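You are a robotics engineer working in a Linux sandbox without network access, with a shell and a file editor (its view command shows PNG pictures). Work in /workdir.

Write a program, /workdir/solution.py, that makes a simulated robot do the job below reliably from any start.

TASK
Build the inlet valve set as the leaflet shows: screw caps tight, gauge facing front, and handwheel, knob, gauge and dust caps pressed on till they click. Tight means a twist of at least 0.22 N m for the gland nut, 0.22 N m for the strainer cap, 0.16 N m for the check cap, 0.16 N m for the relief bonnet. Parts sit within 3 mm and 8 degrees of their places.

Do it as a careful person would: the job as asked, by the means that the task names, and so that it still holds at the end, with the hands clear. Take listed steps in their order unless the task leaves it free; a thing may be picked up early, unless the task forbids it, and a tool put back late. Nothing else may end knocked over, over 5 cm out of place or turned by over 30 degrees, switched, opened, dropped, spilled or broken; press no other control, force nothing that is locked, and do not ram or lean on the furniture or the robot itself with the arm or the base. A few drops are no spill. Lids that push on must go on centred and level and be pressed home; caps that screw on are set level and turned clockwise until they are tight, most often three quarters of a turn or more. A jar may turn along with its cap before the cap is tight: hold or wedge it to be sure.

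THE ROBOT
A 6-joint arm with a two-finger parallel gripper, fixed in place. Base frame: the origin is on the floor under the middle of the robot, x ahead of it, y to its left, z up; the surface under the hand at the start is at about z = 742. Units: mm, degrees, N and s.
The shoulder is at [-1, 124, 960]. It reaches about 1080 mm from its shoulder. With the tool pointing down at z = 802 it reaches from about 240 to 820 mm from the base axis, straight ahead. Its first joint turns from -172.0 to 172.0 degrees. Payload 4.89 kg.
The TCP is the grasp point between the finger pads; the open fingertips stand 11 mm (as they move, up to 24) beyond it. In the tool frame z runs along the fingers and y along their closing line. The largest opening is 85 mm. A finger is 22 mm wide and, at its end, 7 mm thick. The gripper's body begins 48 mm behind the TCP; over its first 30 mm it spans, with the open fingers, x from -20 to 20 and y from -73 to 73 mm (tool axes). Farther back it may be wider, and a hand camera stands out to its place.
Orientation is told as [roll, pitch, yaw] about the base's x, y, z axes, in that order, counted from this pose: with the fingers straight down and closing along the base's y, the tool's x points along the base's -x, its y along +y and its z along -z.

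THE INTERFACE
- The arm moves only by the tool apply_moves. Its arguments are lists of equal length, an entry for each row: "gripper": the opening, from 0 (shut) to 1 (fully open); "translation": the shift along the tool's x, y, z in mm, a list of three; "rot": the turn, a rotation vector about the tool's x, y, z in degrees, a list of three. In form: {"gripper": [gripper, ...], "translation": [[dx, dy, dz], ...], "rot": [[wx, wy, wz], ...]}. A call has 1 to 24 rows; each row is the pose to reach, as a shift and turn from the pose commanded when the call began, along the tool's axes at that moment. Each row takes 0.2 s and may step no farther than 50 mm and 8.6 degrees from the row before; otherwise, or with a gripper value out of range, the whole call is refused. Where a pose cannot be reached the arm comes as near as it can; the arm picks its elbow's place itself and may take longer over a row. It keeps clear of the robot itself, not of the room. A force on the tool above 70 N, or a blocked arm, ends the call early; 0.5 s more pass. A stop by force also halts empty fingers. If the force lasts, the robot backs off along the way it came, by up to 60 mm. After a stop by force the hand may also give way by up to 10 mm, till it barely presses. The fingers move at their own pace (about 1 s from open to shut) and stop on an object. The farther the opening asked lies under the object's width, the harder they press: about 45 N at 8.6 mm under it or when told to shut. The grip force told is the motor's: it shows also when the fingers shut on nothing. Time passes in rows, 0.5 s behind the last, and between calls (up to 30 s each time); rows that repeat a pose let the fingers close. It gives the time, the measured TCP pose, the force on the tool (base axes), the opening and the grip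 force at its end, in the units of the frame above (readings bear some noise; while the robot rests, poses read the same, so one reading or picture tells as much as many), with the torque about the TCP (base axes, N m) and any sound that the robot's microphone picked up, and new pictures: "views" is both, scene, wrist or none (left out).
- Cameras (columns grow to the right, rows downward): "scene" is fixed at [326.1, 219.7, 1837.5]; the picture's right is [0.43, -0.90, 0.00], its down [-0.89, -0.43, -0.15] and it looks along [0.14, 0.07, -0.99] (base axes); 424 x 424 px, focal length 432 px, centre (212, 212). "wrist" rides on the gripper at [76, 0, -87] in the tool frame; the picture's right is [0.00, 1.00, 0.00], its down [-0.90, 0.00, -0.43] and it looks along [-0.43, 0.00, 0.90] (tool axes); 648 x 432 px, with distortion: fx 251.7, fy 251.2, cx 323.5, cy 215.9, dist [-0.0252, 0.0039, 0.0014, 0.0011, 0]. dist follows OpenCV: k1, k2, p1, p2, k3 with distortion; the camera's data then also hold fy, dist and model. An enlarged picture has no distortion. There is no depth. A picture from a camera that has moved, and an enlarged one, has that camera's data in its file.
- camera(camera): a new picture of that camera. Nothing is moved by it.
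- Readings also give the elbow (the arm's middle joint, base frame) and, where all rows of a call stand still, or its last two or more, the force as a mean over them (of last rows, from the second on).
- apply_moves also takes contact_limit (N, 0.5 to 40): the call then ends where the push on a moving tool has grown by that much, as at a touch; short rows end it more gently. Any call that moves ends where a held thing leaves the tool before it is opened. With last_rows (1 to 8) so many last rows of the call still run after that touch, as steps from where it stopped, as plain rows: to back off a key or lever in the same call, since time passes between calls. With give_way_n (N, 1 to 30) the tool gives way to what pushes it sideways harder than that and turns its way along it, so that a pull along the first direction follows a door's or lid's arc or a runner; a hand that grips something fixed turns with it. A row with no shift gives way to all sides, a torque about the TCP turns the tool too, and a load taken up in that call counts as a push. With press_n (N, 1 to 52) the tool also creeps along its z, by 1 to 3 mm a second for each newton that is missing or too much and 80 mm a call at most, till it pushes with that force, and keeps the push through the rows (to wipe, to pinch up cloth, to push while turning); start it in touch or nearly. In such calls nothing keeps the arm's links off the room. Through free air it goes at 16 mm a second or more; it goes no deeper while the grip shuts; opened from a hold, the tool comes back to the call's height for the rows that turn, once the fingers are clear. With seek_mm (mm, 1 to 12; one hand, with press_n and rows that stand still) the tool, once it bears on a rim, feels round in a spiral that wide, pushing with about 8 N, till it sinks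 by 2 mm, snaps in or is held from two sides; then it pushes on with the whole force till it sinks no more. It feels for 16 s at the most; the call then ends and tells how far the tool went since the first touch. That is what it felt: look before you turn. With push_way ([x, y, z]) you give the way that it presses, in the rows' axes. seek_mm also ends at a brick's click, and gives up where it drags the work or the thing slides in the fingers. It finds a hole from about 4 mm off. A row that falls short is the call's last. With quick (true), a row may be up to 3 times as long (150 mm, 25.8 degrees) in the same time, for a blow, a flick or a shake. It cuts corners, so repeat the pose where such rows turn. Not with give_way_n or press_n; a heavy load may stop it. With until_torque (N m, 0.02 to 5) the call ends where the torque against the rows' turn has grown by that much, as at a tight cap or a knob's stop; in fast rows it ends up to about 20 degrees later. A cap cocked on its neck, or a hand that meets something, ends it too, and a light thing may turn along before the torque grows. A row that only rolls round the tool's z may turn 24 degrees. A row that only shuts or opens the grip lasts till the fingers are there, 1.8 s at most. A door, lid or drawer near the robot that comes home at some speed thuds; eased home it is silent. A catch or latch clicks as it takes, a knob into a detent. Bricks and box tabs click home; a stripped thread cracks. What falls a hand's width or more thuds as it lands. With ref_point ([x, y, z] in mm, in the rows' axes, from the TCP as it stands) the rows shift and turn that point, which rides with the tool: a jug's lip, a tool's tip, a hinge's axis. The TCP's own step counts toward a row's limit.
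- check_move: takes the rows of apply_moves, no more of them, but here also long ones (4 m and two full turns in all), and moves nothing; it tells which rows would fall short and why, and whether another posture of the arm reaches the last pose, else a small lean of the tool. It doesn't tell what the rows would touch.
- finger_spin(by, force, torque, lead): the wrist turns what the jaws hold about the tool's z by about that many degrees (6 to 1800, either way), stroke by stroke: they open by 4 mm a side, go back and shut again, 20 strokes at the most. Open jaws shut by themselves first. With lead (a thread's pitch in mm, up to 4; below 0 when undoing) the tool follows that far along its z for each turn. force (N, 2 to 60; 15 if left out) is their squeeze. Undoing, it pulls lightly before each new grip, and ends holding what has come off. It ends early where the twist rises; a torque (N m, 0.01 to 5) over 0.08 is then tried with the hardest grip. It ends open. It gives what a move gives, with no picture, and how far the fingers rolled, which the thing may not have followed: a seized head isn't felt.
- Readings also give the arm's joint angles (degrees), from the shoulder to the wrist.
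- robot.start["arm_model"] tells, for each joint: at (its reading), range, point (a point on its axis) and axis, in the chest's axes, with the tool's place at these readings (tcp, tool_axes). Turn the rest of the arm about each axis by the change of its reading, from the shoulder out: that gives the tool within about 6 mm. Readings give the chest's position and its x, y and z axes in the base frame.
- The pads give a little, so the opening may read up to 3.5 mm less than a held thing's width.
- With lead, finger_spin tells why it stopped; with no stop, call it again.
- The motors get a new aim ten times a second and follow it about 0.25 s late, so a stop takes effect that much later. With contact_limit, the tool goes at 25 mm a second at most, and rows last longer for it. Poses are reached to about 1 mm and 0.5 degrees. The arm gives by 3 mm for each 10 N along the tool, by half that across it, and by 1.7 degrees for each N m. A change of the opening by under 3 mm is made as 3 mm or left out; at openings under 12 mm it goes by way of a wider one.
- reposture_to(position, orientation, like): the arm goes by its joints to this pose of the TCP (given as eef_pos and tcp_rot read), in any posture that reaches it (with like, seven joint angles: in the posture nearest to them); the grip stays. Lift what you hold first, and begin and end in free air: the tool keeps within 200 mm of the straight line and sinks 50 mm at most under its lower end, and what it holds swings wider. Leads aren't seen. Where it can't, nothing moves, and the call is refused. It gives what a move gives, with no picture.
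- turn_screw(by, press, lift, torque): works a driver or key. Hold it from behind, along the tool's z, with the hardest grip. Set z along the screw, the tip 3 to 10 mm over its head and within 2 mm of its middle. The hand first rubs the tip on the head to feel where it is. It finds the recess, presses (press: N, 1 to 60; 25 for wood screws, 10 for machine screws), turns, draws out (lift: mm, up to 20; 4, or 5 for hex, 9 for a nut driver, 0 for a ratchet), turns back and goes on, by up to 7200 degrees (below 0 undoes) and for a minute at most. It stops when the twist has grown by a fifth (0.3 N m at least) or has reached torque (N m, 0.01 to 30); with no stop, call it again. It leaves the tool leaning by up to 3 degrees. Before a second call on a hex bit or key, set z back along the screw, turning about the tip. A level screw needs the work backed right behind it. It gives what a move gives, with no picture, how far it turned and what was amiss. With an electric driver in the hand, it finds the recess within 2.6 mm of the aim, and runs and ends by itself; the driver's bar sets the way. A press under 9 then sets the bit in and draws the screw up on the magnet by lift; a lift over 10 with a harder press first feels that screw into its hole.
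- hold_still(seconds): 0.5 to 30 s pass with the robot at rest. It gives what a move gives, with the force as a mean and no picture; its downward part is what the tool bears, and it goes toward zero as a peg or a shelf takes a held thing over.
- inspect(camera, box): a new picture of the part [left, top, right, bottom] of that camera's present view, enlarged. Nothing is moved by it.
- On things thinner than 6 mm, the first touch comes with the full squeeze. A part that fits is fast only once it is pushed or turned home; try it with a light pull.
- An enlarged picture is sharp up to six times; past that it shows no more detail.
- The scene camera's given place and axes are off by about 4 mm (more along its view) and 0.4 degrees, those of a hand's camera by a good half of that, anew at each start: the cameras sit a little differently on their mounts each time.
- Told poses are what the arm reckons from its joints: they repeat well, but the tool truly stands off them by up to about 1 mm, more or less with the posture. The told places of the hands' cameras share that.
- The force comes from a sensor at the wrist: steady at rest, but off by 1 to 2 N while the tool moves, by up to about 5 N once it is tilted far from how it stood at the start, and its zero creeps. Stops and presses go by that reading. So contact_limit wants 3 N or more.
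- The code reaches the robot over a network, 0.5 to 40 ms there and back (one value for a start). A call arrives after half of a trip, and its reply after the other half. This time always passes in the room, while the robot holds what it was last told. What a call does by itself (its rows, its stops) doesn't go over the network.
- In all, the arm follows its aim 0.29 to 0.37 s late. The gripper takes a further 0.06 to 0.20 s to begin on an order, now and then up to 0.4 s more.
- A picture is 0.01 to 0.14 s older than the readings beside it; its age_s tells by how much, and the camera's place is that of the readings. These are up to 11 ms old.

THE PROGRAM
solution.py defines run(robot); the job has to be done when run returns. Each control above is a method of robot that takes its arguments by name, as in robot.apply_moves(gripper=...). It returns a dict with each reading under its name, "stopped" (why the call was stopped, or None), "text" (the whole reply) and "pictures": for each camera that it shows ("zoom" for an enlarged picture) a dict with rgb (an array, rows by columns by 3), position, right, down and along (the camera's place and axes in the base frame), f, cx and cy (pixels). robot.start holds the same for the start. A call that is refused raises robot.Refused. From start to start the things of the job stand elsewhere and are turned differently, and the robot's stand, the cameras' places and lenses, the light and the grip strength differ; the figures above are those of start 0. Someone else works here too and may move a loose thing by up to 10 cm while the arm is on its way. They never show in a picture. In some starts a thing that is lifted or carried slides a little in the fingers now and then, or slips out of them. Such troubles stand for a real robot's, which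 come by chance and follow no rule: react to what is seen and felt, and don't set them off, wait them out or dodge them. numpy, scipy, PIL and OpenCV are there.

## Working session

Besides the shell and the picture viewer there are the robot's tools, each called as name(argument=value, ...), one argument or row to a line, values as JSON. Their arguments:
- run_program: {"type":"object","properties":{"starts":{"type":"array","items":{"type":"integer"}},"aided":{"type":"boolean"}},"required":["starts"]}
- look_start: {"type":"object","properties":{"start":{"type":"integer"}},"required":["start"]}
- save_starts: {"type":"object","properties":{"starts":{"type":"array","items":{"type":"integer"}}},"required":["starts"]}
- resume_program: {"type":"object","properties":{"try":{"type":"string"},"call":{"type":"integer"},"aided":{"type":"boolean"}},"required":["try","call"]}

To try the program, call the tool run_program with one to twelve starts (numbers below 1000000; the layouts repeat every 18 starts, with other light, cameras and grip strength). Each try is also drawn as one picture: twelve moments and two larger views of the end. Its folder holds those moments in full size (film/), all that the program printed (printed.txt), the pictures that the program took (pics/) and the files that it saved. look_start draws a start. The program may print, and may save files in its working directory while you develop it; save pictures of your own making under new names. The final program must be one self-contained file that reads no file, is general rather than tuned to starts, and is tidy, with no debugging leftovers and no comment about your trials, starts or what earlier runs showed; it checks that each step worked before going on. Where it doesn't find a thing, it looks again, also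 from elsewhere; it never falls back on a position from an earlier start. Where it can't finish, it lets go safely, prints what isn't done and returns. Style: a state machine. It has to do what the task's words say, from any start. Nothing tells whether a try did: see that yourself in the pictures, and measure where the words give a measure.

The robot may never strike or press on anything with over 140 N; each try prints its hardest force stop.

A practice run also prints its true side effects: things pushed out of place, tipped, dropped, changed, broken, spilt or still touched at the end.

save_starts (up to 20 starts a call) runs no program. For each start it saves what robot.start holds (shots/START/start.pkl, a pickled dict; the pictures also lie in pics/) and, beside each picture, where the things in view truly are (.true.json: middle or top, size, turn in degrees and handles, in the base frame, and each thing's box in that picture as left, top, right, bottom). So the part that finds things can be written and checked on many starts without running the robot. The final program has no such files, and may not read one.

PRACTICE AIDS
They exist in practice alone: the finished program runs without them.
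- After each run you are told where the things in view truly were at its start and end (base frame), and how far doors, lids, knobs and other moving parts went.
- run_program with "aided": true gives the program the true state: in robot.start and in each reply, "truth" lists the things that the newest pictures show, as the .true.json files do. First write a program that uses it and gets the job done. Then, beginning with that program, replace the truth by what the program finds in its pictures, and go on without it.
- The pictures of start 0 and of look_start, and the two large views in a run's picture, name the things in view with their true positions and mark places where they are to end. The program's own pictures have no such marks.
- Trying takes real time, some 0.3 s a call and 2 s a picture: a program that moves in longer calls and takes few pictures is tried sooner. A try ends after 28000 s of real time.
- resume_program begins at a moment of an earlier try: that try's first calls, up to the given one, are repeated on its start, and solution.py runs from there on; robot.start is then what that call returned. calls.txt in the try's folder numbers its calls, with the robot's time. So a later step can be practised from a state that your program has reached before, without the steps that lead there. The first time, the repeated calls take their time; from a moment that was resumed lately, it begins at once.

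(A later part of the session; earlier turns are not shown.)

```bash
cd /workdir; ls; wc -l src/*.py solution.py; cat build; diff -r /tmp/src_3366 src | head -200
```

```text
__pycache__
build
dev
pics
py
runs
shots
show
solution.py
src
start0
tr
   101 src/a_geom.py
   144 src/b_shape.py
   118 src/c_parts.py
   180 src/d_view.py
   428 src/e_find.py
   224 src/f_arm.py
   241 src/g_plan.py
   216 src/h_fitter.py
   384 src/i_job.py
  2036 solution.py
  4072 total
#!/usr/bin/env python3
"""build [final] [stop=STATE:part] [resume=run:STATE:part[:k]] [hook=file]"""
import sys,glob,pickle,zlib,base64
o=dict((a.split('=',1)+[''])[:2] for a in sys.argv[1:])
s=''.join(open(f).read() for f in sorted(glob.glob('/workdir/src/*.py')))
if 'final' not in o:
    s+=open('/workdir/dev/proxy.py').read()+open('/workdir/dev/trace.py').read()
    if 'stop' in o: s+='_STOP=%r\n'%(tuple(o['stop'].split(':')),)
    if 'resume' in o:
        run,st,part,*k=o['resume'].split(':'); notes=pickle.load(open(f'/workdir/runs/{run}/log.pkl','rb'))[1]
        n=[n for n in notes if n[0]=='state' and n[2]==st and n[3]==part][int(k[0]) if k else 0]
        s+='_RESUME=%r\n'%base64.b64encode(zlib.compress(pickle.dumps((o.get('as',st),n[4])))); print('call',n[1])
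    if 'hook' in o: s+=open(o['hook']).read()
compile(s,'x','exec'); open('/workdir/solution.py','w').write(s)
diff -r /tmp/src_3366/e_find.py src/e_find.py
392,400c392,403
<         shape, found = part.shape, []
<         pose, _ = fit(shape, self.views, seat, [0.7, 0.7, 0.7, 1, 1, 3], (1, 0.5, 0.25), covers=self.covers)
<         found.append((self.presence(part, pose) + 0.1, pose))
<         for height in np.linspace(0, perch, int(perch / 5) + 2):
<             pose, _ = fit(shape, self.views, seat.shifted(height * Z), [3, 3, 3, 8, 8, 8], (3, 2, 1, 0.5, 0.25),
<                           covers=self.covers)
<             found.append((self.presence(part, pose), pose))
<         # Nothing can lie below its seat; a fit that ends there has caught the port's own rims.
<         return next((pose for rating, pose in best_first(found) if rating > 0.58 and pose.p[2] > seat.p[2] - 2.5), None)
---
>         def rated(guess, slack=(3, 3, 3, 8, 8, 8), widths=(3, 2, 1, 0.5, 0.25), favour=0.0):
>             pose, _ = fit(part.shape, self.views, guess, slack, widths, covers=self.covers)
>             # Nothing can lie below its seat; a fit that ends there has caught the port's own rims.
>             return (self.presence(part, pose) + favour if pose.p[2] > seat.p[2] - 2.5 else 0.0), pose
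> 
>         raised = [seat.shifted(height * Z) for height in np.linspace(0, perch, int(perch / 5) + 2)]
>         found = [rated(seat, (0.7, 0.7, 0.7, 1, 1, 3), (1, 0.5, 0.25), 0.1), *map(rated, raised)]
>         if best_first(found)[0][0] < 0.8:
>             found += [rated(pose.turned(turn(30 * side), pose.p), favour=-0.15)
>                       for pose in raised[-2:] for side in RING[::4]]
>         rating, pose = best_first(found)[0]
>         return pose if rating > 0.58 else None
diff -r /tmp/src_3366/f_arm.py src/f_arm.py
169a170,174
>     def stroke(self, shift, force):
>         """Moves slowly sideways while pushing down."""
>         rows = [self.aim.shifted(share * shift) for share in np.linspace(-0.1, 1.1, 24).clip(0, 1)]
>         self.follow(rows, press_n=force, push_way=(-Z @ self.aim.R).tolist())
> 
diff -r /tmp/src_3366/g_plan.py src/g_plan.py
195a196,213
>     def dragging(self, part):
>         """A tool pose with the shut fingertips on a part's top, and a shift that slides it into the open; else None."""
>         terrain, middle, points = self.terrain, part.pose(part.shape.middle), part.pose(part.shape.bulk)
>         top, core = [*middle[:2], points[:, 2].max()], middle + (points - middle) * [0.7, 0.7, 0]
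>         shares, options = np.linspace(0.2, 1, 5), []
>         for way in RING @ self.board.R.T:
>             shift = 45 * way
>             if within(self.board.local(middle + shift)[:2], BOARD[0] + 25, BOARD[1] - 25) and all(
>                     terrain.lift(core + share * shift) < 0 for share in shares):
>                 crowding = (terrain.height(middle + shift + 35 * RING) - self.board.p[2]).clip(0).mean()
>                 for yaw, slant in itertools.product(range(0, 360, 30), (0, 20, 40)):
>                     axes = turn(slant * np.cross(Z, way)) @ self.board.R @ turn(yaw * Z) @ DOWN
>                     tool = Pose(top - fingertip(0) * axes[:, 2], axes)
>                     merit = self.comfort(tool) - slant - 5 * crowding - 30 * way @ self.board.R[:, 1]
>                     options.append((merit, tool, (0,), (tool, shift)))
>         return next(((tool, shift) for tool, shift in self.ranked(options, room=2) if reachable(tool.shifted(shift))
>                      and all(terrain.clearance(arm_skin(tool, 0) + share * shift) >= 2 for share in shares)), None)
> 
diff -r /tmp/src_3366/i_job.py src/i_job.py
3c3
< State = enum.Enum("State", "FIND_BOARD CALIBRATE SURVEY NEXT_STEP LOCATE PICK MAKE_ROOM SET_DOWN INSERT "
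---
> State = enum.Enum("State", "FIND_BOARD CALIBRATE SURVEY NEXT_STEP LOCATE PICK MAKE_ROOM DRAG SET_DOWN INSERT "
175c175,193
<         raise Setback("there is no room to take hold of the part")
---
>         return State.DRAG
> 
>     def drag(self):
>         """Slides the part out of a nook, with the shut fingertips pushing lightly on its top."""
>         part, arm = self.part, self.arm
>         plan = Planner(self.terrain_without(part)).dragging(part)
>         if not plan:
>             raise Setback("there is no room to take hold of the part")
>         tool, shift = plan
>         print(f"{part.name}: it lies in a nook")
>         part.setbacks += 1
>         arm.opening = 0.0
>         self.travel(self.over(tool, 8))
>         if not arm.feel(part.pose(part.shape.middle)[2] - arm.pose(fingertip(0) * Z)[2] - 2, stride=1.5):
>             raise Setback("the part has moved")
>         arm.stroke(shift, 6)
>         self.place_part(part, part.pose.shifted(shift))
>         self.withdraw()
>         return State.LOCATE
```

```bash
cd /workdir; cat src/g_plan.py src/i_job.py
```

```text
# ---------------------------------------------------------------------------- planning grasps

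GREATEST_LEAN = 68


def box_skin(low, high, spacing):
    sides = [np.linspace(a, b, int(np.ceil((b - a) / spacing)) + 1) for a, b in zip(low, high)]
    points = np.array(list(itertools.product(*sides)))
    return points[((points == low) | (points == high)).any(1)]


@functools.cache
def ball_skin(radius):
    return radius * unit(box_skin([-radius] * 3, [radius] * 3, 13))


@functools.cache
def hand_skin(gap):
    """Points all over the gripper and its camera, in the tool's axes."""
    return np.vstack([*(box_skin(*box, 3.5 if k < 4 else 8) for k, box in enumerate(finger_boxes(gap))),
                      box_skin((-20, -40, -78), (20, 40, -48), 8),
                      *(53 * RING + z * Z for z in range(-190, -70, 10)),
                      [76, 0, -87] + ball_skin(33)])


def arm_skin(tool, *gaps):
    """Points all over the hand, at each of these openings, and over the wrist."""
    housings = Wrist(tool.p, tool.axis).housings[:, None] + ball_skin(72)[ball_skin(72)[:, 2] < 10]
    return np.vstack([*(tool(hand_skin(round(gap))) for gap in gaps), *housings])


def lean(tool):
    return angle_between(tool.axis, -Z)


@dataclass
class Hold:
    """A way to hold a part."""

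    tool: Pose  # in the part's frame
    width: float
    merit: float = 0.0

    def overhang(self, pose):
        """How far the hand would reach under the level z = 0 with the part in this pose."""
        return max(0.5 - (pose @ self.tool)(hand_skin(round(self.width)))[:, 2].min(), 0)

    def upright(self):
        """The part's axes when the fingers point straight down."""
        return DOWN @ self.tool.R.T

    def laying(self):
        """The part's axes when it lies on its side with the hand above it."""
        closing = self.tool.R[:, 1]
        return turn(90 * np.sign(np.cross(Z, self.tool.axis) @ closing + 1e-9) * closing)


def both_ways(holds):
    """Each of the holds with the camera on one side and on the other."""
    return [replace(hold, tool=hold.tool @ Pose(R=turn(angle * Z))) for hold in holds for angle in (0, 180)]


def hold_from_above(part, rise=0):
    width = max(width for _, high, width, closing in part.shape.waists() if high > part.tip and closing[1])
    return Hold(Pose((part.tip + rise + fingertip(width)) * Z, DOWN), width)


@functools.cache
def slanting_holds(shape):
    """Holds from all directions that get enough of the part between the pads."""
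    holds = []
    for low, high, width, closing in shape.waists():
        line = np.arange(low + 0.5, high)[:, None] * Z
        tip, fingers = fingertip(width), hand_skin(round(width + 2))
        heights = np.linspace(low + 2, high - 2, int((high - low) / 4) + 1)
        for slant, height, (aside, depth) in itertools.product(range(-180, 180, 5), heights,
                                                               ((0, 12), (0, 4), (-6, 3), (6, 3), (-8, 5), (8, 5))):
            axes = turn(slant * closing) @ swing(Y, closing) @ DOWN
            tool = Pose(height * Z - axes @ [aside, 0, tip - depth], axes)
            between_pads = line[within(tool.local(line), (-10.5, -1, tip - 36), (10.5, 1, tip - 0.5))]
            if len(between_pads) >= min(7, len(line)) and not shape.encloses(tool(fingers)).any():
                lever = abs(between_pads[:, 2].mean() - 0.45 * shape.height)
                holds.append(Hold(tool, width, 1.5 * min(len(between_pads), 16) - 0.3 * lever))
    return both_ways(holds)


def end_holds(shape):
    """Holds that take a lying part by its two ends."""
    holds = []
    for side, aside in itertools.product((90, -90), (0, -4, 4, -7, 7)) if shape.round else ():
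        axes = turn(side * Z) @ turn(90 * X)
        tool = Pose(shape.middle - axes @ [aside, 0, fingertip(shape.height) - 3], axes)
        holds.append(Hold(tool, shape.height, -abs(aside)))
    return both_ways(holds)


class Planner:
    """Chooses tool poses that the arm reaches and that keep it clear of a terrain."""

    WORTH_OF_CLEARANCE = {0: 0, 2: 25, 4: 36, 7: 42, 12: 45}

    def __init__(self, terrain, shunned=()):
        self.terrain = terrain
        self.board = terrain.board
        self.shunned = shunned  # points near which nothing is to be put down

    def ranked(self, options, room=0):
        """Yields, the best first, the results of feasible options (merit, tool pose, openings, result)."""
        waiting = []
        for merit, tool, gaps, result in best_first(options):
            while waiting and waiting[0][0] >= merit + self.WORTH_OF_CLEARANCE[12]:
                yield waiting.pop(0)[1]
            clearance = self.terrain.clearance(arm_skin(tool, *gaps)) if reachable(tool) else -1
            if clearance >= room:
                waiting = best_first([*waiting, (merit + self.WORTH_OF_CLEARANCE[clearance], result)])
        yield from (result for _, result in waiting)

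    def comfort(self, tool):
        """Favours the camera on the robot's side and an arm that is neither folded nor stretched."""
        strain = max(abs(Wrist(tool.p, tool.axis).stretch - 560) - 150, 0)
        return -4 * tool.R[:, 0] @ self.board.R[:, 1] - 0.1 * strain - 0.2 * max(abs(spin_of(tool)) - 130, 0)

    def frames(self, part):
        """The part's pose, turned about its axis in all ways that look the same."""
        if not part.shape.round:
            return [part.pose]
        axis = part.pose.axis
        level = self.board.R[:, 1] if abs(axis[2]) > 0.9999 else unit(np.cross(axis, Z))
        across = unit(np.cross(level, axis))
        axes = np.column_stack([across, np.cross(axis, across), axis])
        frames = [Pose(part.pose.p, axes @ turn(angle * Z)) for angle in range(0, 180, 15)]
        return [frame for frame in frames if abs(frame.R[2, 1]) < 0.4]

    def grasps(self, part, holds, tilt, room=0):
        """Yields hold, tool pose and opening for taking a part that is to be set down at this tilt."""
        options = []
        for hold, frame in itertools.product(holds, self.frames(part)):
            first_lean = np.degrees(np.arccos(np.clip(-frame.R[2] @ hold.tool.axis, -1, 1)))
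            if first_lean >= GREATEST_LEAN:
                continue
            tool = frame @ hold.tool
            fumbles = sum(similar(tool, other, 10) for other in part.fumbles)
            merit = hold.merit + self.comfort(tool) - max(first_lean, abs(lean(hold.tool) - tilt))
            merit -= 30 * abs(tool.R[2, 1]) + 15 * fumbles
            for spare in (14, 7) if fumbles < 3 else ():
                opening = hold.width + spare
                options.append((merit + 2 * spare, tool, (hold.width, opening), (hold, tool, opening)))
        return self.ranked(options, room)

    def placing(self, hold, poses):
        """The best of some (merit, pose) for letting go of a held part."""
        options = []
        for merit, pose in poses:
            tool = pose @ hold.tool
            if lean(tool) < GREATEST_LEAN:
                options.append((merit + self.comfort(tool), tool, (hold.width, hold.width + 12), pose))
        return next(self.ranked(options), None)

    def free_spots(self, shape, near):
        """Level spots on the board with room round them, and how much each is worth."""
        spots = self.board(grid((-300, -30, 0), (300, 60, 0), 15).reshape(-1, 3))
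        room = sum(self.terrain.height(spots, int(shape.radius) + extra) < spots[:, 2] + 0.5 for extra in (8, 18, 30))
        for point in self.shunned:
            room *= length(spots - point) > 120
        worth = 15 * room - 0.04 * length(spots - near)
        chosen = []
        for merit, spot in best_first(zip(worth[room > 0], spots[room > 0])):
            if all(length(spot - other) > 40 for _, other in chosen):
                chosen.append((merit, spot))
        return chosen[:12]

    def standing_place(self, part, hold):
        """An upright pose on the board, or as near over it as the fingers allow."""
        rise = hold.overhang(Pose()) * 1.1 * Z
        options = itertools.product(self.free_spots(part.shape, part.pose.p), range(0, 360, 15))
        return self.placing(hold, [(merit, Pose(spot + rise, turn(yaw * Z))) for (merit, spot), yaw in options])

    def lying_place(self, part, hold, axes):
        """A pose on the board, tilted like axes(hold), from which a leaning hand can take the part by its top."""
        shape, poses = part.shape, []
        for (merit, spot), yaw in itertools.product(self.free_spots(shape, part.pose.p), range(0, 360, 20)):
            pose = shape.resting(turn(yaw * Z) @ axes(hold), spot)
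            later = [Pose(spot, turn(heading(pose.axis) * Z)) @ Pose([25, 0, 26], turn(slant * Y) @ DOWN)
                     for slant in (58, 45)]
            if self.terrain.lift(pose(shape.skin), 7) < 0.5 and all(
                    reachable(tool) and self.terrain.clearance(arm_skin(tool, hold.width + 14)) >= 4 for tool in later):
                poses.append((merit + self.comfort(later[0]), pose))
        return self.placing(hold, poses)

    def seated(self, part, hold, seat):
        """The part's pose in its seat, turned as suits the hand best."""
        yaws = range(0, 360, 15) if part.shape.round else [0]
        raised = self.placing(hold, [(0, seat.shifted(12 * Z) @ Pose(R=turn(yaw * Z))) for yaw in yaws])
        return raised and raised.shifted(-12 * Z)

    def dragging(self, part):
        """A tool pose with the shut fingertips on a part's top, and a shift that slides it into the open; else None."""
        terrain, middle, points = self.terrain, part.pose(part.shape.middle), part.pose(part.shape.bulk)
        top, core = [*middle[:2], points[:, 2].max()], middle + (points - middle) * [0.7, 0.7, 0]
        shares, options = np.linspace(0.2, 1, 5), []
        for way in RING @ self.board.R.T:
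            shift = 45 * way
            if within(self.board.local(middle + shift)[:2], BOARD[0] + 25, BOARD[1] - 25) and all(
                    terrain.lift(core + share * shift) < 0 for share in shares):
                crowding = (terrain.height(middle + shift + 35 * RING) - self.board.p[2]).clip(0).mean()
                for yaw, slant in itertools.product(range(0, 360, 30), (0, 20, 40)):
                    axes = turn(slant * np.cross(Z, way)) @ self.board.R @ turn(yaw * Z) @ DOWN
                    tool = Pose(top - fingertip(0) * axes[:, 2], axes)
                    merit = self.comfort(tool) - slant - 5 * crowding - 30 * way @ self.board.R[:, 1]
                    options.append((merit, tool, (0,), (tool, shift)))
        return next(((tool, shift) for tool, shift in self.ranked(options, room=2) if reachable(tool.shifted(shift))
                     and all(terrain.clearance(arm_skin(tool, 0) + share * shift) >= 2 for share in shares)), None)

    def plans(self, part, seat=None):
        """Yields ways to bring a part on, the most direct first: hold, tool pose, opening and where to take it.

        If no seat is given, they only take it to another spot on the board.
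        """
        shape = part.shape
        harmless_fall = 10 if shape.height < shape.radius else 0

        def slanting(upright):
            return [hold for hold in slanting_holds(shape) if (lean(hold.tool) < GREATEST_LEAN) == upright]

        def complete(grasps, destination):
            for hold, tool, opening in itertools.islice(grasps, 12):
                pose = destination(part, hold)
                if pose:
                    yield hold, tool, opening, pose

        goal = functools.partial(self.seated, seat=seat) if seat else self.standing_place
        for rise in (0, 1, 2) if part.pose.axis[2] > 0.7 else ():
            yield from complete(self.grasps(part, both_ways([hold_from_above(part, rise)]), 0), goal)
        righting = [hold for hold in slanting(True) if hold.overhang(Pose()) <= harmless_fall]
        yield from complete(self.grasps(part, righting, 0, room=2), self.standing_place if part.stands else goal)
        laying = [hold for hold in slanting(False) if not hold.overhang(shape.resting(hold.laying(), 0 * Z))]
        yield from complete(self.grasps(part, laying, 90), functools.partial(self.lying_place, axes=Hold.laying))
        shifting = end_holds(shape) + [hold for hold in slanting(False) if lean(hold.tool) > 178]
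        yield from complete(self.grasps(part, shifting, 90), functools.partial(self.lying_place, axes=Hold.upright))


# -------------------------------------------------------------------------- the state machine

State = enum.Enum("State", "FIND_BOARD CALIBRATE SURVEY NEXT_STEP LOCATE PICK MAKE_ROOM DRAG SET_DOWN INSERT "
                           "RELEASE SLIDE SCREW UNSCREW PRESS VERIFY RECOVER PUT_ASIDE SEARCH PARK END")


def finishing(part):
    """The state that brings a part home once it has been put in."""
    return State.SLIDE if part.snug else State.SCREW if part.torque else State.PRESS if part.clicks else State.RELEASE


class Job(Fitter):
    """Each state is the method of that name; it returns the next state, or raises a Setback."""

    MOST_SETBACKS = 10  # for each part
    SURE_RATING = 1.35  # see Finder.mark

    def __init__(self, robot):
        super().__init__(robot)
        self.part = self.parts[0]
        self.destination = self.checked = self.last_seen = None
        self.calibrated = False
        self.surveys = self.attempts = 0

    def run(self, state=State.FIND_BOARD):
        while state is not State.END:
            try:
                state = getattr(self, state.name.lower())()
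            except (Setback, self.robot.Refused) as trouble:
                print(f"{self.part.name}, {state.name}: {trouble}")
                self.part.setbacks += 1
                if state is State.PARK:
                    state = State.END
                else:
                    state = State.RECOVER if self.part.setbacks <= self.MOST_SETBACKS else State.PARK
        undone = [part.name for part in self.parts if not part.done]
        print("Not done: " + ", ".join(undone) if undone else "The valve set is built.")

    def find_board(self):
        """Finds the board roughly, from the start or from further to the sides."""
        home, views = self.arm.aim, []
        for bearing in (0, 25, -25):
            if bearing:
                self.arm.move(home.turned(turn(bearing * Z), Wrist.SHOULDER))
            views += [View(self.robot.camera(camera="scene")["pictures"]["scene"]), self.eye.glance()]
            board, score = match_board(views)
            if score > 0.7:
                self.place_body(board @ BODY_ON_BOARD)
                return State.CALIBRATE
        self.arm.move(home)
        raise Setback("the board isn't in sight")

    def calibrate(self):
        """Finds the valve body and how the camera sits on the hand, from six views and one touch."""
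        arm, eye, views = self.arm, self.eye, []
        arm.opening, eye.mount = 24.0, np.zeros(6)
        for x, yaw, height, half in ((0, 0, 150, 160), (-100, 0, 75, 62), (0, -85, 75, 45),
< truncated lines 299-313 >
...     eye.mount = mount + [*(error @ arm.pose.R @ eye.on_tool.R), 0, 0, 0]
        self.place_body(body.shifted(error))
        self.withdraw()
        self.calibrated = True
        return State.SURVEY

    def survey(self):
        """Looks over the whole bench, each time from other places, and finds all the loose parts."""
        self.arm.opening = 0.0
        offset = 30 * RING[7 * self.surveys % 20] * min(self.surveys, 1)
        self.surveys += 1
        views = []
        for x, y, yaw in ((280, -35, 0), (0, -45, 0), (-280, -35, 0), (-130, 150, 85), (130, 150, -85)):
            tools = [Pose(self.board([x, y, 330] + offset + inward * unit([-x, 60 - y, 0])), self.attitude(yaw))
                     for inward in range(0, 120, 20)]
            for tool in itertools.islice(filter(reachable, tools), 1):
                self.travel(tool)
                views.append(self.eye.panorama())
        self.cast = colour_cast(views, self.board)
        loose = [part for part in self.parts if not part.done]
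        for part, pose in Finder(views, self.terrain_without(*loose), self.cast).sort_out(loose).items():
            part.pose = pose
        self.part, self.terrain = self.due(), self.terrain_without()
        if self.part.pose is None:
            raise Setback("the part is nowhere in sight")
        return State.LOCATE

    def due(self):
        """The first part of the leaflet that isn't done."""
        return next((part for part in self.parts if not part.done), None)

    def unchecked(self):
        """The loose part that the one now due will cover, unless it has just been seen in its place."""
        beneath = [part for part in self.parts if part.done and part.site == self.due().site][-1:]
        return next((part for part in beneath if part is not self.checked and not part.fastened), None)

    def next_step(self):
        """Goes on to the leaflet's next part, after another look at the loose one that it will cover."""
        if not self.due():
            return State.PARK
        self.part, self.attempts = self.due(), 0
        if beneath := self.unchecked():
            self.part, beneath.done = beneath, False
            return State.VERIFY
        return State.LOCATE if self.part.pose else State.SURVEY

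    def locate(self):
        """Takes a close look at the part where it was last seen."""
        part, terrain = self.part, self.terrain_without(self.part)
        middle = part.pose(part.shape.middle)
        box = middle + ball_skin(part.shape.bound + 22)
        views = self.look_round(middle, middle[2] + 135, box, part.setbacks)
        spot = np.array([*middle[:2], terrain.height(middle)])
        found = Finder(views, terrain, self.cast).candidates(part, [spot], [part.pose])
        if not found or found[0][0] < self.SURE_RATING:
            part.misses.append(middle)
            raise Setback("the part isn't where it was last seen")
        self.place_part(part, right_way_up(part, found[0][1]))
        return State.NEXT_STEP if self.unchecked() else State.PICK

    def plan(self, part, *absent):
        """The best way (see Planner.plans) to bring a part on or, if it isn't due, out of the way; else None."""
        terrain, due = self.terrain_without(part, *absent), self.due()
        if part is due:
            return next(Planner(terrain).plans(part, self.seat(part)), None)
        return next(Planner(terrain, [due.pose.p]).plans(part), None)

    def pick(self):
        """Plans a hold, makes sure that the part is still there, takes it and lifts it."""
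        part, arm, terrain = self.part, self.arm, self.terrain_without(self.part)
        self.attempts += 1
        plan = self.plan(part)
        if not plan and part is self.due() and part.setbacks < self.MOST_SETBACKS:
            return State.MAKE_ROOM
        if not plan or self.attempts > 6 * (1 + part.setbacks):
            raise Setback("no hold brings the part any further")
        hold, tool, arm.opening, self.destination = plan
        part.fumbles.append(tool)
        self.travel(self.over(tool, 12))
        view = self.eye.close_up(part.shape, part.pose, 12)
        seen, _ = fit(part.shape, [view], part.pose, [1, 1, 0.3, 0, 0, 0], covers=[(terrain, Pose())])
        if length(seen.p - part.pose.p) > 3 or Finder([view], terrain, self.cast).mark(part, seen, view) < 1.0:
            raise Setback("the part has moved")
        tool = tool.shifted(seen.p - part.pose.p)
        arm.settle(self.over(tool, 5))
        self.take(part, hold, tool)
        if arm.feel(10, limit=12, stride=4):
            self.open_fingers()
            raise Setback("the part is stuck")
        self.check_grip()
        part.fumbles.pop()
        return State.INSERT if length(self.destination.p - self.seat(part).p) < 1 else State.SET_DOWN

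    def make_room(self):
        """Turns to a loose part that keeps the hand from the present one, to move it out of the way."""
        part = self.part
        loose = [other for other in self.parts if other is not part and other.pose and other.stands and not other.done]
        for other in sorted(loose, key=lambda other: length(other.pose.p - part.pose.p))[:3]:
            if self.plan(part, other) and self.plan(other):
                print(f"{part.name}: the {other.name} is in the way")
                part.setbacks += 1
                self.part, self.attempts = other, 0
                return State.LOCATE
        return State.DRAG

    def drag(self):
        """Slides the part out of a nook, with the shut fingertips pushing lightly on its top."""
        part, arm = self.part, self.arm
        plan = Planner(self.terrain_without(part)).dragging(part)
        if not plan:
            raise Setback("there is no room to take hold of the part")
        tool, shift = plan
        print(f"{part.name}: it lies in a nook")
        part.setbacks += 1
        arm.opening = 0.0
        self.travel(self.over(tool, 8))
        if not arm.feel(part.pose(part.shape.middle)[2] - arm.pose(fingertip(0) * Z)[2] - 2, stride=1.5):
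            raise Setback("the part has moved")
        arm.stroke(shift, 6)
        self.place_part(part, part.pose.shifted(shift))
        self.withdraw()
        return State.LOCATE

    def set_down(self):
        """Stands or lays the part on the board, to take it anew at once or when it is due."""
        arm, destination = self.arm, self.destination
        self.travel(self.over(destination @ self.held.inverse(), self.HEADROOM))
        self.measure_load()
        pose = arm.pose @ self.held
        tool = Pose(destination.p, swing(pose.axis, destination.axis) @ pose.R) @ self.held.inverse()
        arm.move(self.over(tool, 6), stride=20)
        arm.feel(-12, stride=1.5)
        self.open_fingers()
        self.withdraw()
        return State.LOCATE if self.part is self.due() else State.NEXT_STEP

    def insert(self):
        """Brings the part over its place, lines it up by sight and lowers it by feel."""
        part, arm = self.part, self.arm
        tool = self.over(self.destination @ self.held.inverse(), self.HEADROOM)
        self.carry_to_body(self.over(tool.shifted(-part.shape.radius * tool.R[:, 0] * [1, 1, 0]), self.HEADROOM))
        self.measure_load()
        pose = arm.pose @ self.held
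        tool = Pose(self.measure_target(), swing(pose.axis, Z) @ pose.R) @ self.held.inverse()
        tool = tool.shifted(max(self.terrain.lift(tool(hand_skin(round(arm.gap + 3)))), 0) * Z)
        arm.settle(self.over(tool, 12), self.over(tool, 3, 0))
        arm.clicked = part.fastened = False
        self.lower(tool.p[2], part.allowance)
        return finishing(part)

    def release(self):
        """Lets go of a part that lies loosely in its place."""
        self.open_fingers()
        self.withdraw()
        return State.VERIFY

    def slide(self):
        """Slides a ring down the part that it hugs, with the fingertips astride that part."""
        part, arm = self.part, self.arm
        if self.load:
            self.release()
        arm.grip(2 * length(part.shape.bore[0]) + 3)
        level = self.seat(part).p[2] + part.shape.height + fingertip(arm.gap)
        tool = self.over(Pose([*part.pose.p[:2], level], self.attitude(0)), 4)
        self.travel(tool)
        arm.settle(tool)
        arm.feel(level - tool.p[2], limit=6, stride=2)
        self.push(35, arm.pose.p[2] - level - 0.8)
        self.withdraw()
        return State.VERIFY

    def screw(self):
        """Starts the cap's thread under a light push, then turns it till it is tight."""
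        part, arm = self.part, self.arm
        hold = hold_from_above(part)
        if not self.load:
            self.take_again(part)
        foot = arm.pose(self.held.p)
        angles = np.linspace(0, min(90, 165 - spin_of(arm.aim)), 13)[1:]
        arm.follow([arm.aim.turned(turn(-angle * Z), foot) for angle in angles], press_n=8, until_torque=0.3)
        self.open_fingers()
        arm.settle(Pose(part.pose.p + hold.tool.p, swing(arm.pose.axis, -Z) @ arm.pose.R))
        part.fastened = any(arm.screw(1080, part.torque + 0.09) for _ in range(3))
        arm.grip(hold.width + 12)
        self.withdraw()
        if not part.fastened:
            raise Setback("the cap doesn't get tight")
        return State.VERIFY

    def unscrew(self):
        """Undoes a cap that has jammed short of its seat, to set it on anew."""
        part, arm = self.part, self.arm
        self.take_again(part)
        self.open_fingers()
        arm.screw(-1440, 1.0)
        arm.grip(hold_from_above(part).width + 12)
        part.fastened = False
        self.withdraw()
        raise Setback("the cap had jammed short of its seat")

    def press(self):
        """Pushes the part home as it is held and, if that isn't enough, with shut fingers on its top."""
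        part, arm = self.part, self.arm
        if self.load:
            self.push(32, (arm.pose @ self.held).p[2] - self.seat(part).p[2] + 2.5)
            arm.move(arm.pose)
            self.open_fingers()
            self.withdraw()
        if not arm.clicked:
            arm.grip(0)
            self.travel(Pose(part.pose.p + (part.shape.height + fingertip(0) + 10) * Z, arm.aim.R))
            arm.feel(-16, limit=5, stride=1.5)
            self.push(52, 8)
            self.withdraw()
        part.fastened = arm.clicked
        if not part.fastened:
            raise Setback("the part didn't click")
        return State.VERIFY

    def verify(self):
        """Looks whether the part sits in its place, and decides what it still needs."""
        part, shape, seat = self.part, self.part.shape, self.seat(self.part)
        terrain = self.terrain_without(part)
        perch = max(terrain.lift(seat(shape.bulk)), 0)
        top = seat((perch + shape.height) * Z)
        box = np.vstack([seat.p - 10 * Z + 32 * RING, top + 4 * Z + 32 * RING])
        views = self.look_round(top, max(top[2] + 45, seat.p[2] + 100), box, part.setbacks)
        stack = self.measure_stack(part, views, [(shape, seat)])
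        seat = Pose([*stack[0][1].p[:2], seat.p[2]], seat.R)
        pose = Finder(views, terrain, self.cast, stack).on_site(part, seat, perch)
        self.place_part(part, pose)
        if pose is None:
            self.checked, self.last_seen = None, seat
            return State.SEARCH
        aside, high = length((pose.p - seat.p)[:2]), pose.p[2] - seat.p[2]
        askew = angle_between(pose.axis, Z) if shape.round else length(rotvec(pose.R @ seat.R.T))
        lined_up = (aside < 3 and askew < 8) if part.fastened else (aside < 1.8 and askew < 6)
        if lined_up and high < 2 and (part.fastened or not (part.torque or part.clicks)):
            part.done, self.checked = True, part
            self.terrain = self.terrain_without()
            return State.NEXT_STEP
        if part.torque and part.fastened:
            return State.UNSCREW
        self.attempts += 1
        if lined_up and high < part.allowance and self.attempts % 3 and finishing(part) is not State.RELEASE:
            return finishing(part)
        return State.PICK

    def recover(self):
        """Gets the hand clear, and goes back to the state that can tell how things stand."""
        arm, part = self.arm, self.part
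        arm.rest(2)
        arm.aim = arm.pose
        if not self.calibrated:
            arm.move(Pose([*arm.aim.p[:2], self.robot.start["eef_pos"][2]], arm.aim.R))
            return State.FIND_BOARD
        self.last_seen = arm.pose @ self.held if self.load else part.pose or self.seat(part)
        at_site = length((self.last_seen.p - self.seat(part).p)[:2]) < 35
        if not self.holding():
            self.load = None
        elif not at_site:
            arm.feel(-200)
            self.open_fingers()
        elif arm.feel(self.over(arm.aim, 5).p[2] - arm.aim.p[2] + 1, limit=20):
            self.open_fingers()
        else:
            again, self.trusted = self.trusted, False
            return State.INSERT if again else State.PUT_ASIDE
        self.withdraw()
        return State.VERIFY if at_site else State.SEARCH

    def put_aside(self):
        """Lets the part down on a free spot of the board, however it sits in the fingers."""
        arm, hold = self.arm, Hold(self.held.inverse(), self.arm.gap)
        place = Planner(self.terrain).standing_place(replace(self.load, pose=arm.pose @ self.held), hold)
        if place is None:
            raise Setback("there is no room to put the part down")
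        tool = place @ hold.tool
        self.travel(self.over(tool, self.HEADROOM))
        arm.feel(tool.p[2] - arm.aim.p[2] - 20, stride=2)
        self.open_fingers()
        self.withdraw()
        self.checked = None
        return State.LOCATE

    def search(self):
        """Looks closely at the body's plate if a grey part was lost near it: from afar it hardly shows there."""
        part = self.part
        x, y, _ = self.board.local(self.last_seen.p)
        left, front, right, _, height = BODY_PLATE
        if GREY not in part.hues or y < front - 30 or not left - 20 < x < right + 20:
            return State.SURVEY
        middle = self.board([np.clip(x, left + 40, right - 40), front + 14, height])
        views = self.look_round(middle, middle[2] + 135, middle + ball_skin(70), part.setbacks)
        spots = [middle + side * self.board.R[:, 0] for side in (-36, 0, 36)]
        found = Finder(views, self.terrain_without(part), self.cast).candidates(part, spots)
        if not found or found[0][0] < self.SURE_RATING:
            return State.SURVEY
        self.place_part(part, found[0][1])
        return State.LOCATE

    def park(self):
        """Puts down what is still held, and takes the hand clear of the work."""
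        if self.holding():
            self.put_aside()
        self.load = None
        if self.calibrated:
            self.travel(Pose(self.board([0, 60, 300]), self.attitude(0)))
        return State.END


def run(robot):
    Job(robot).run()
```

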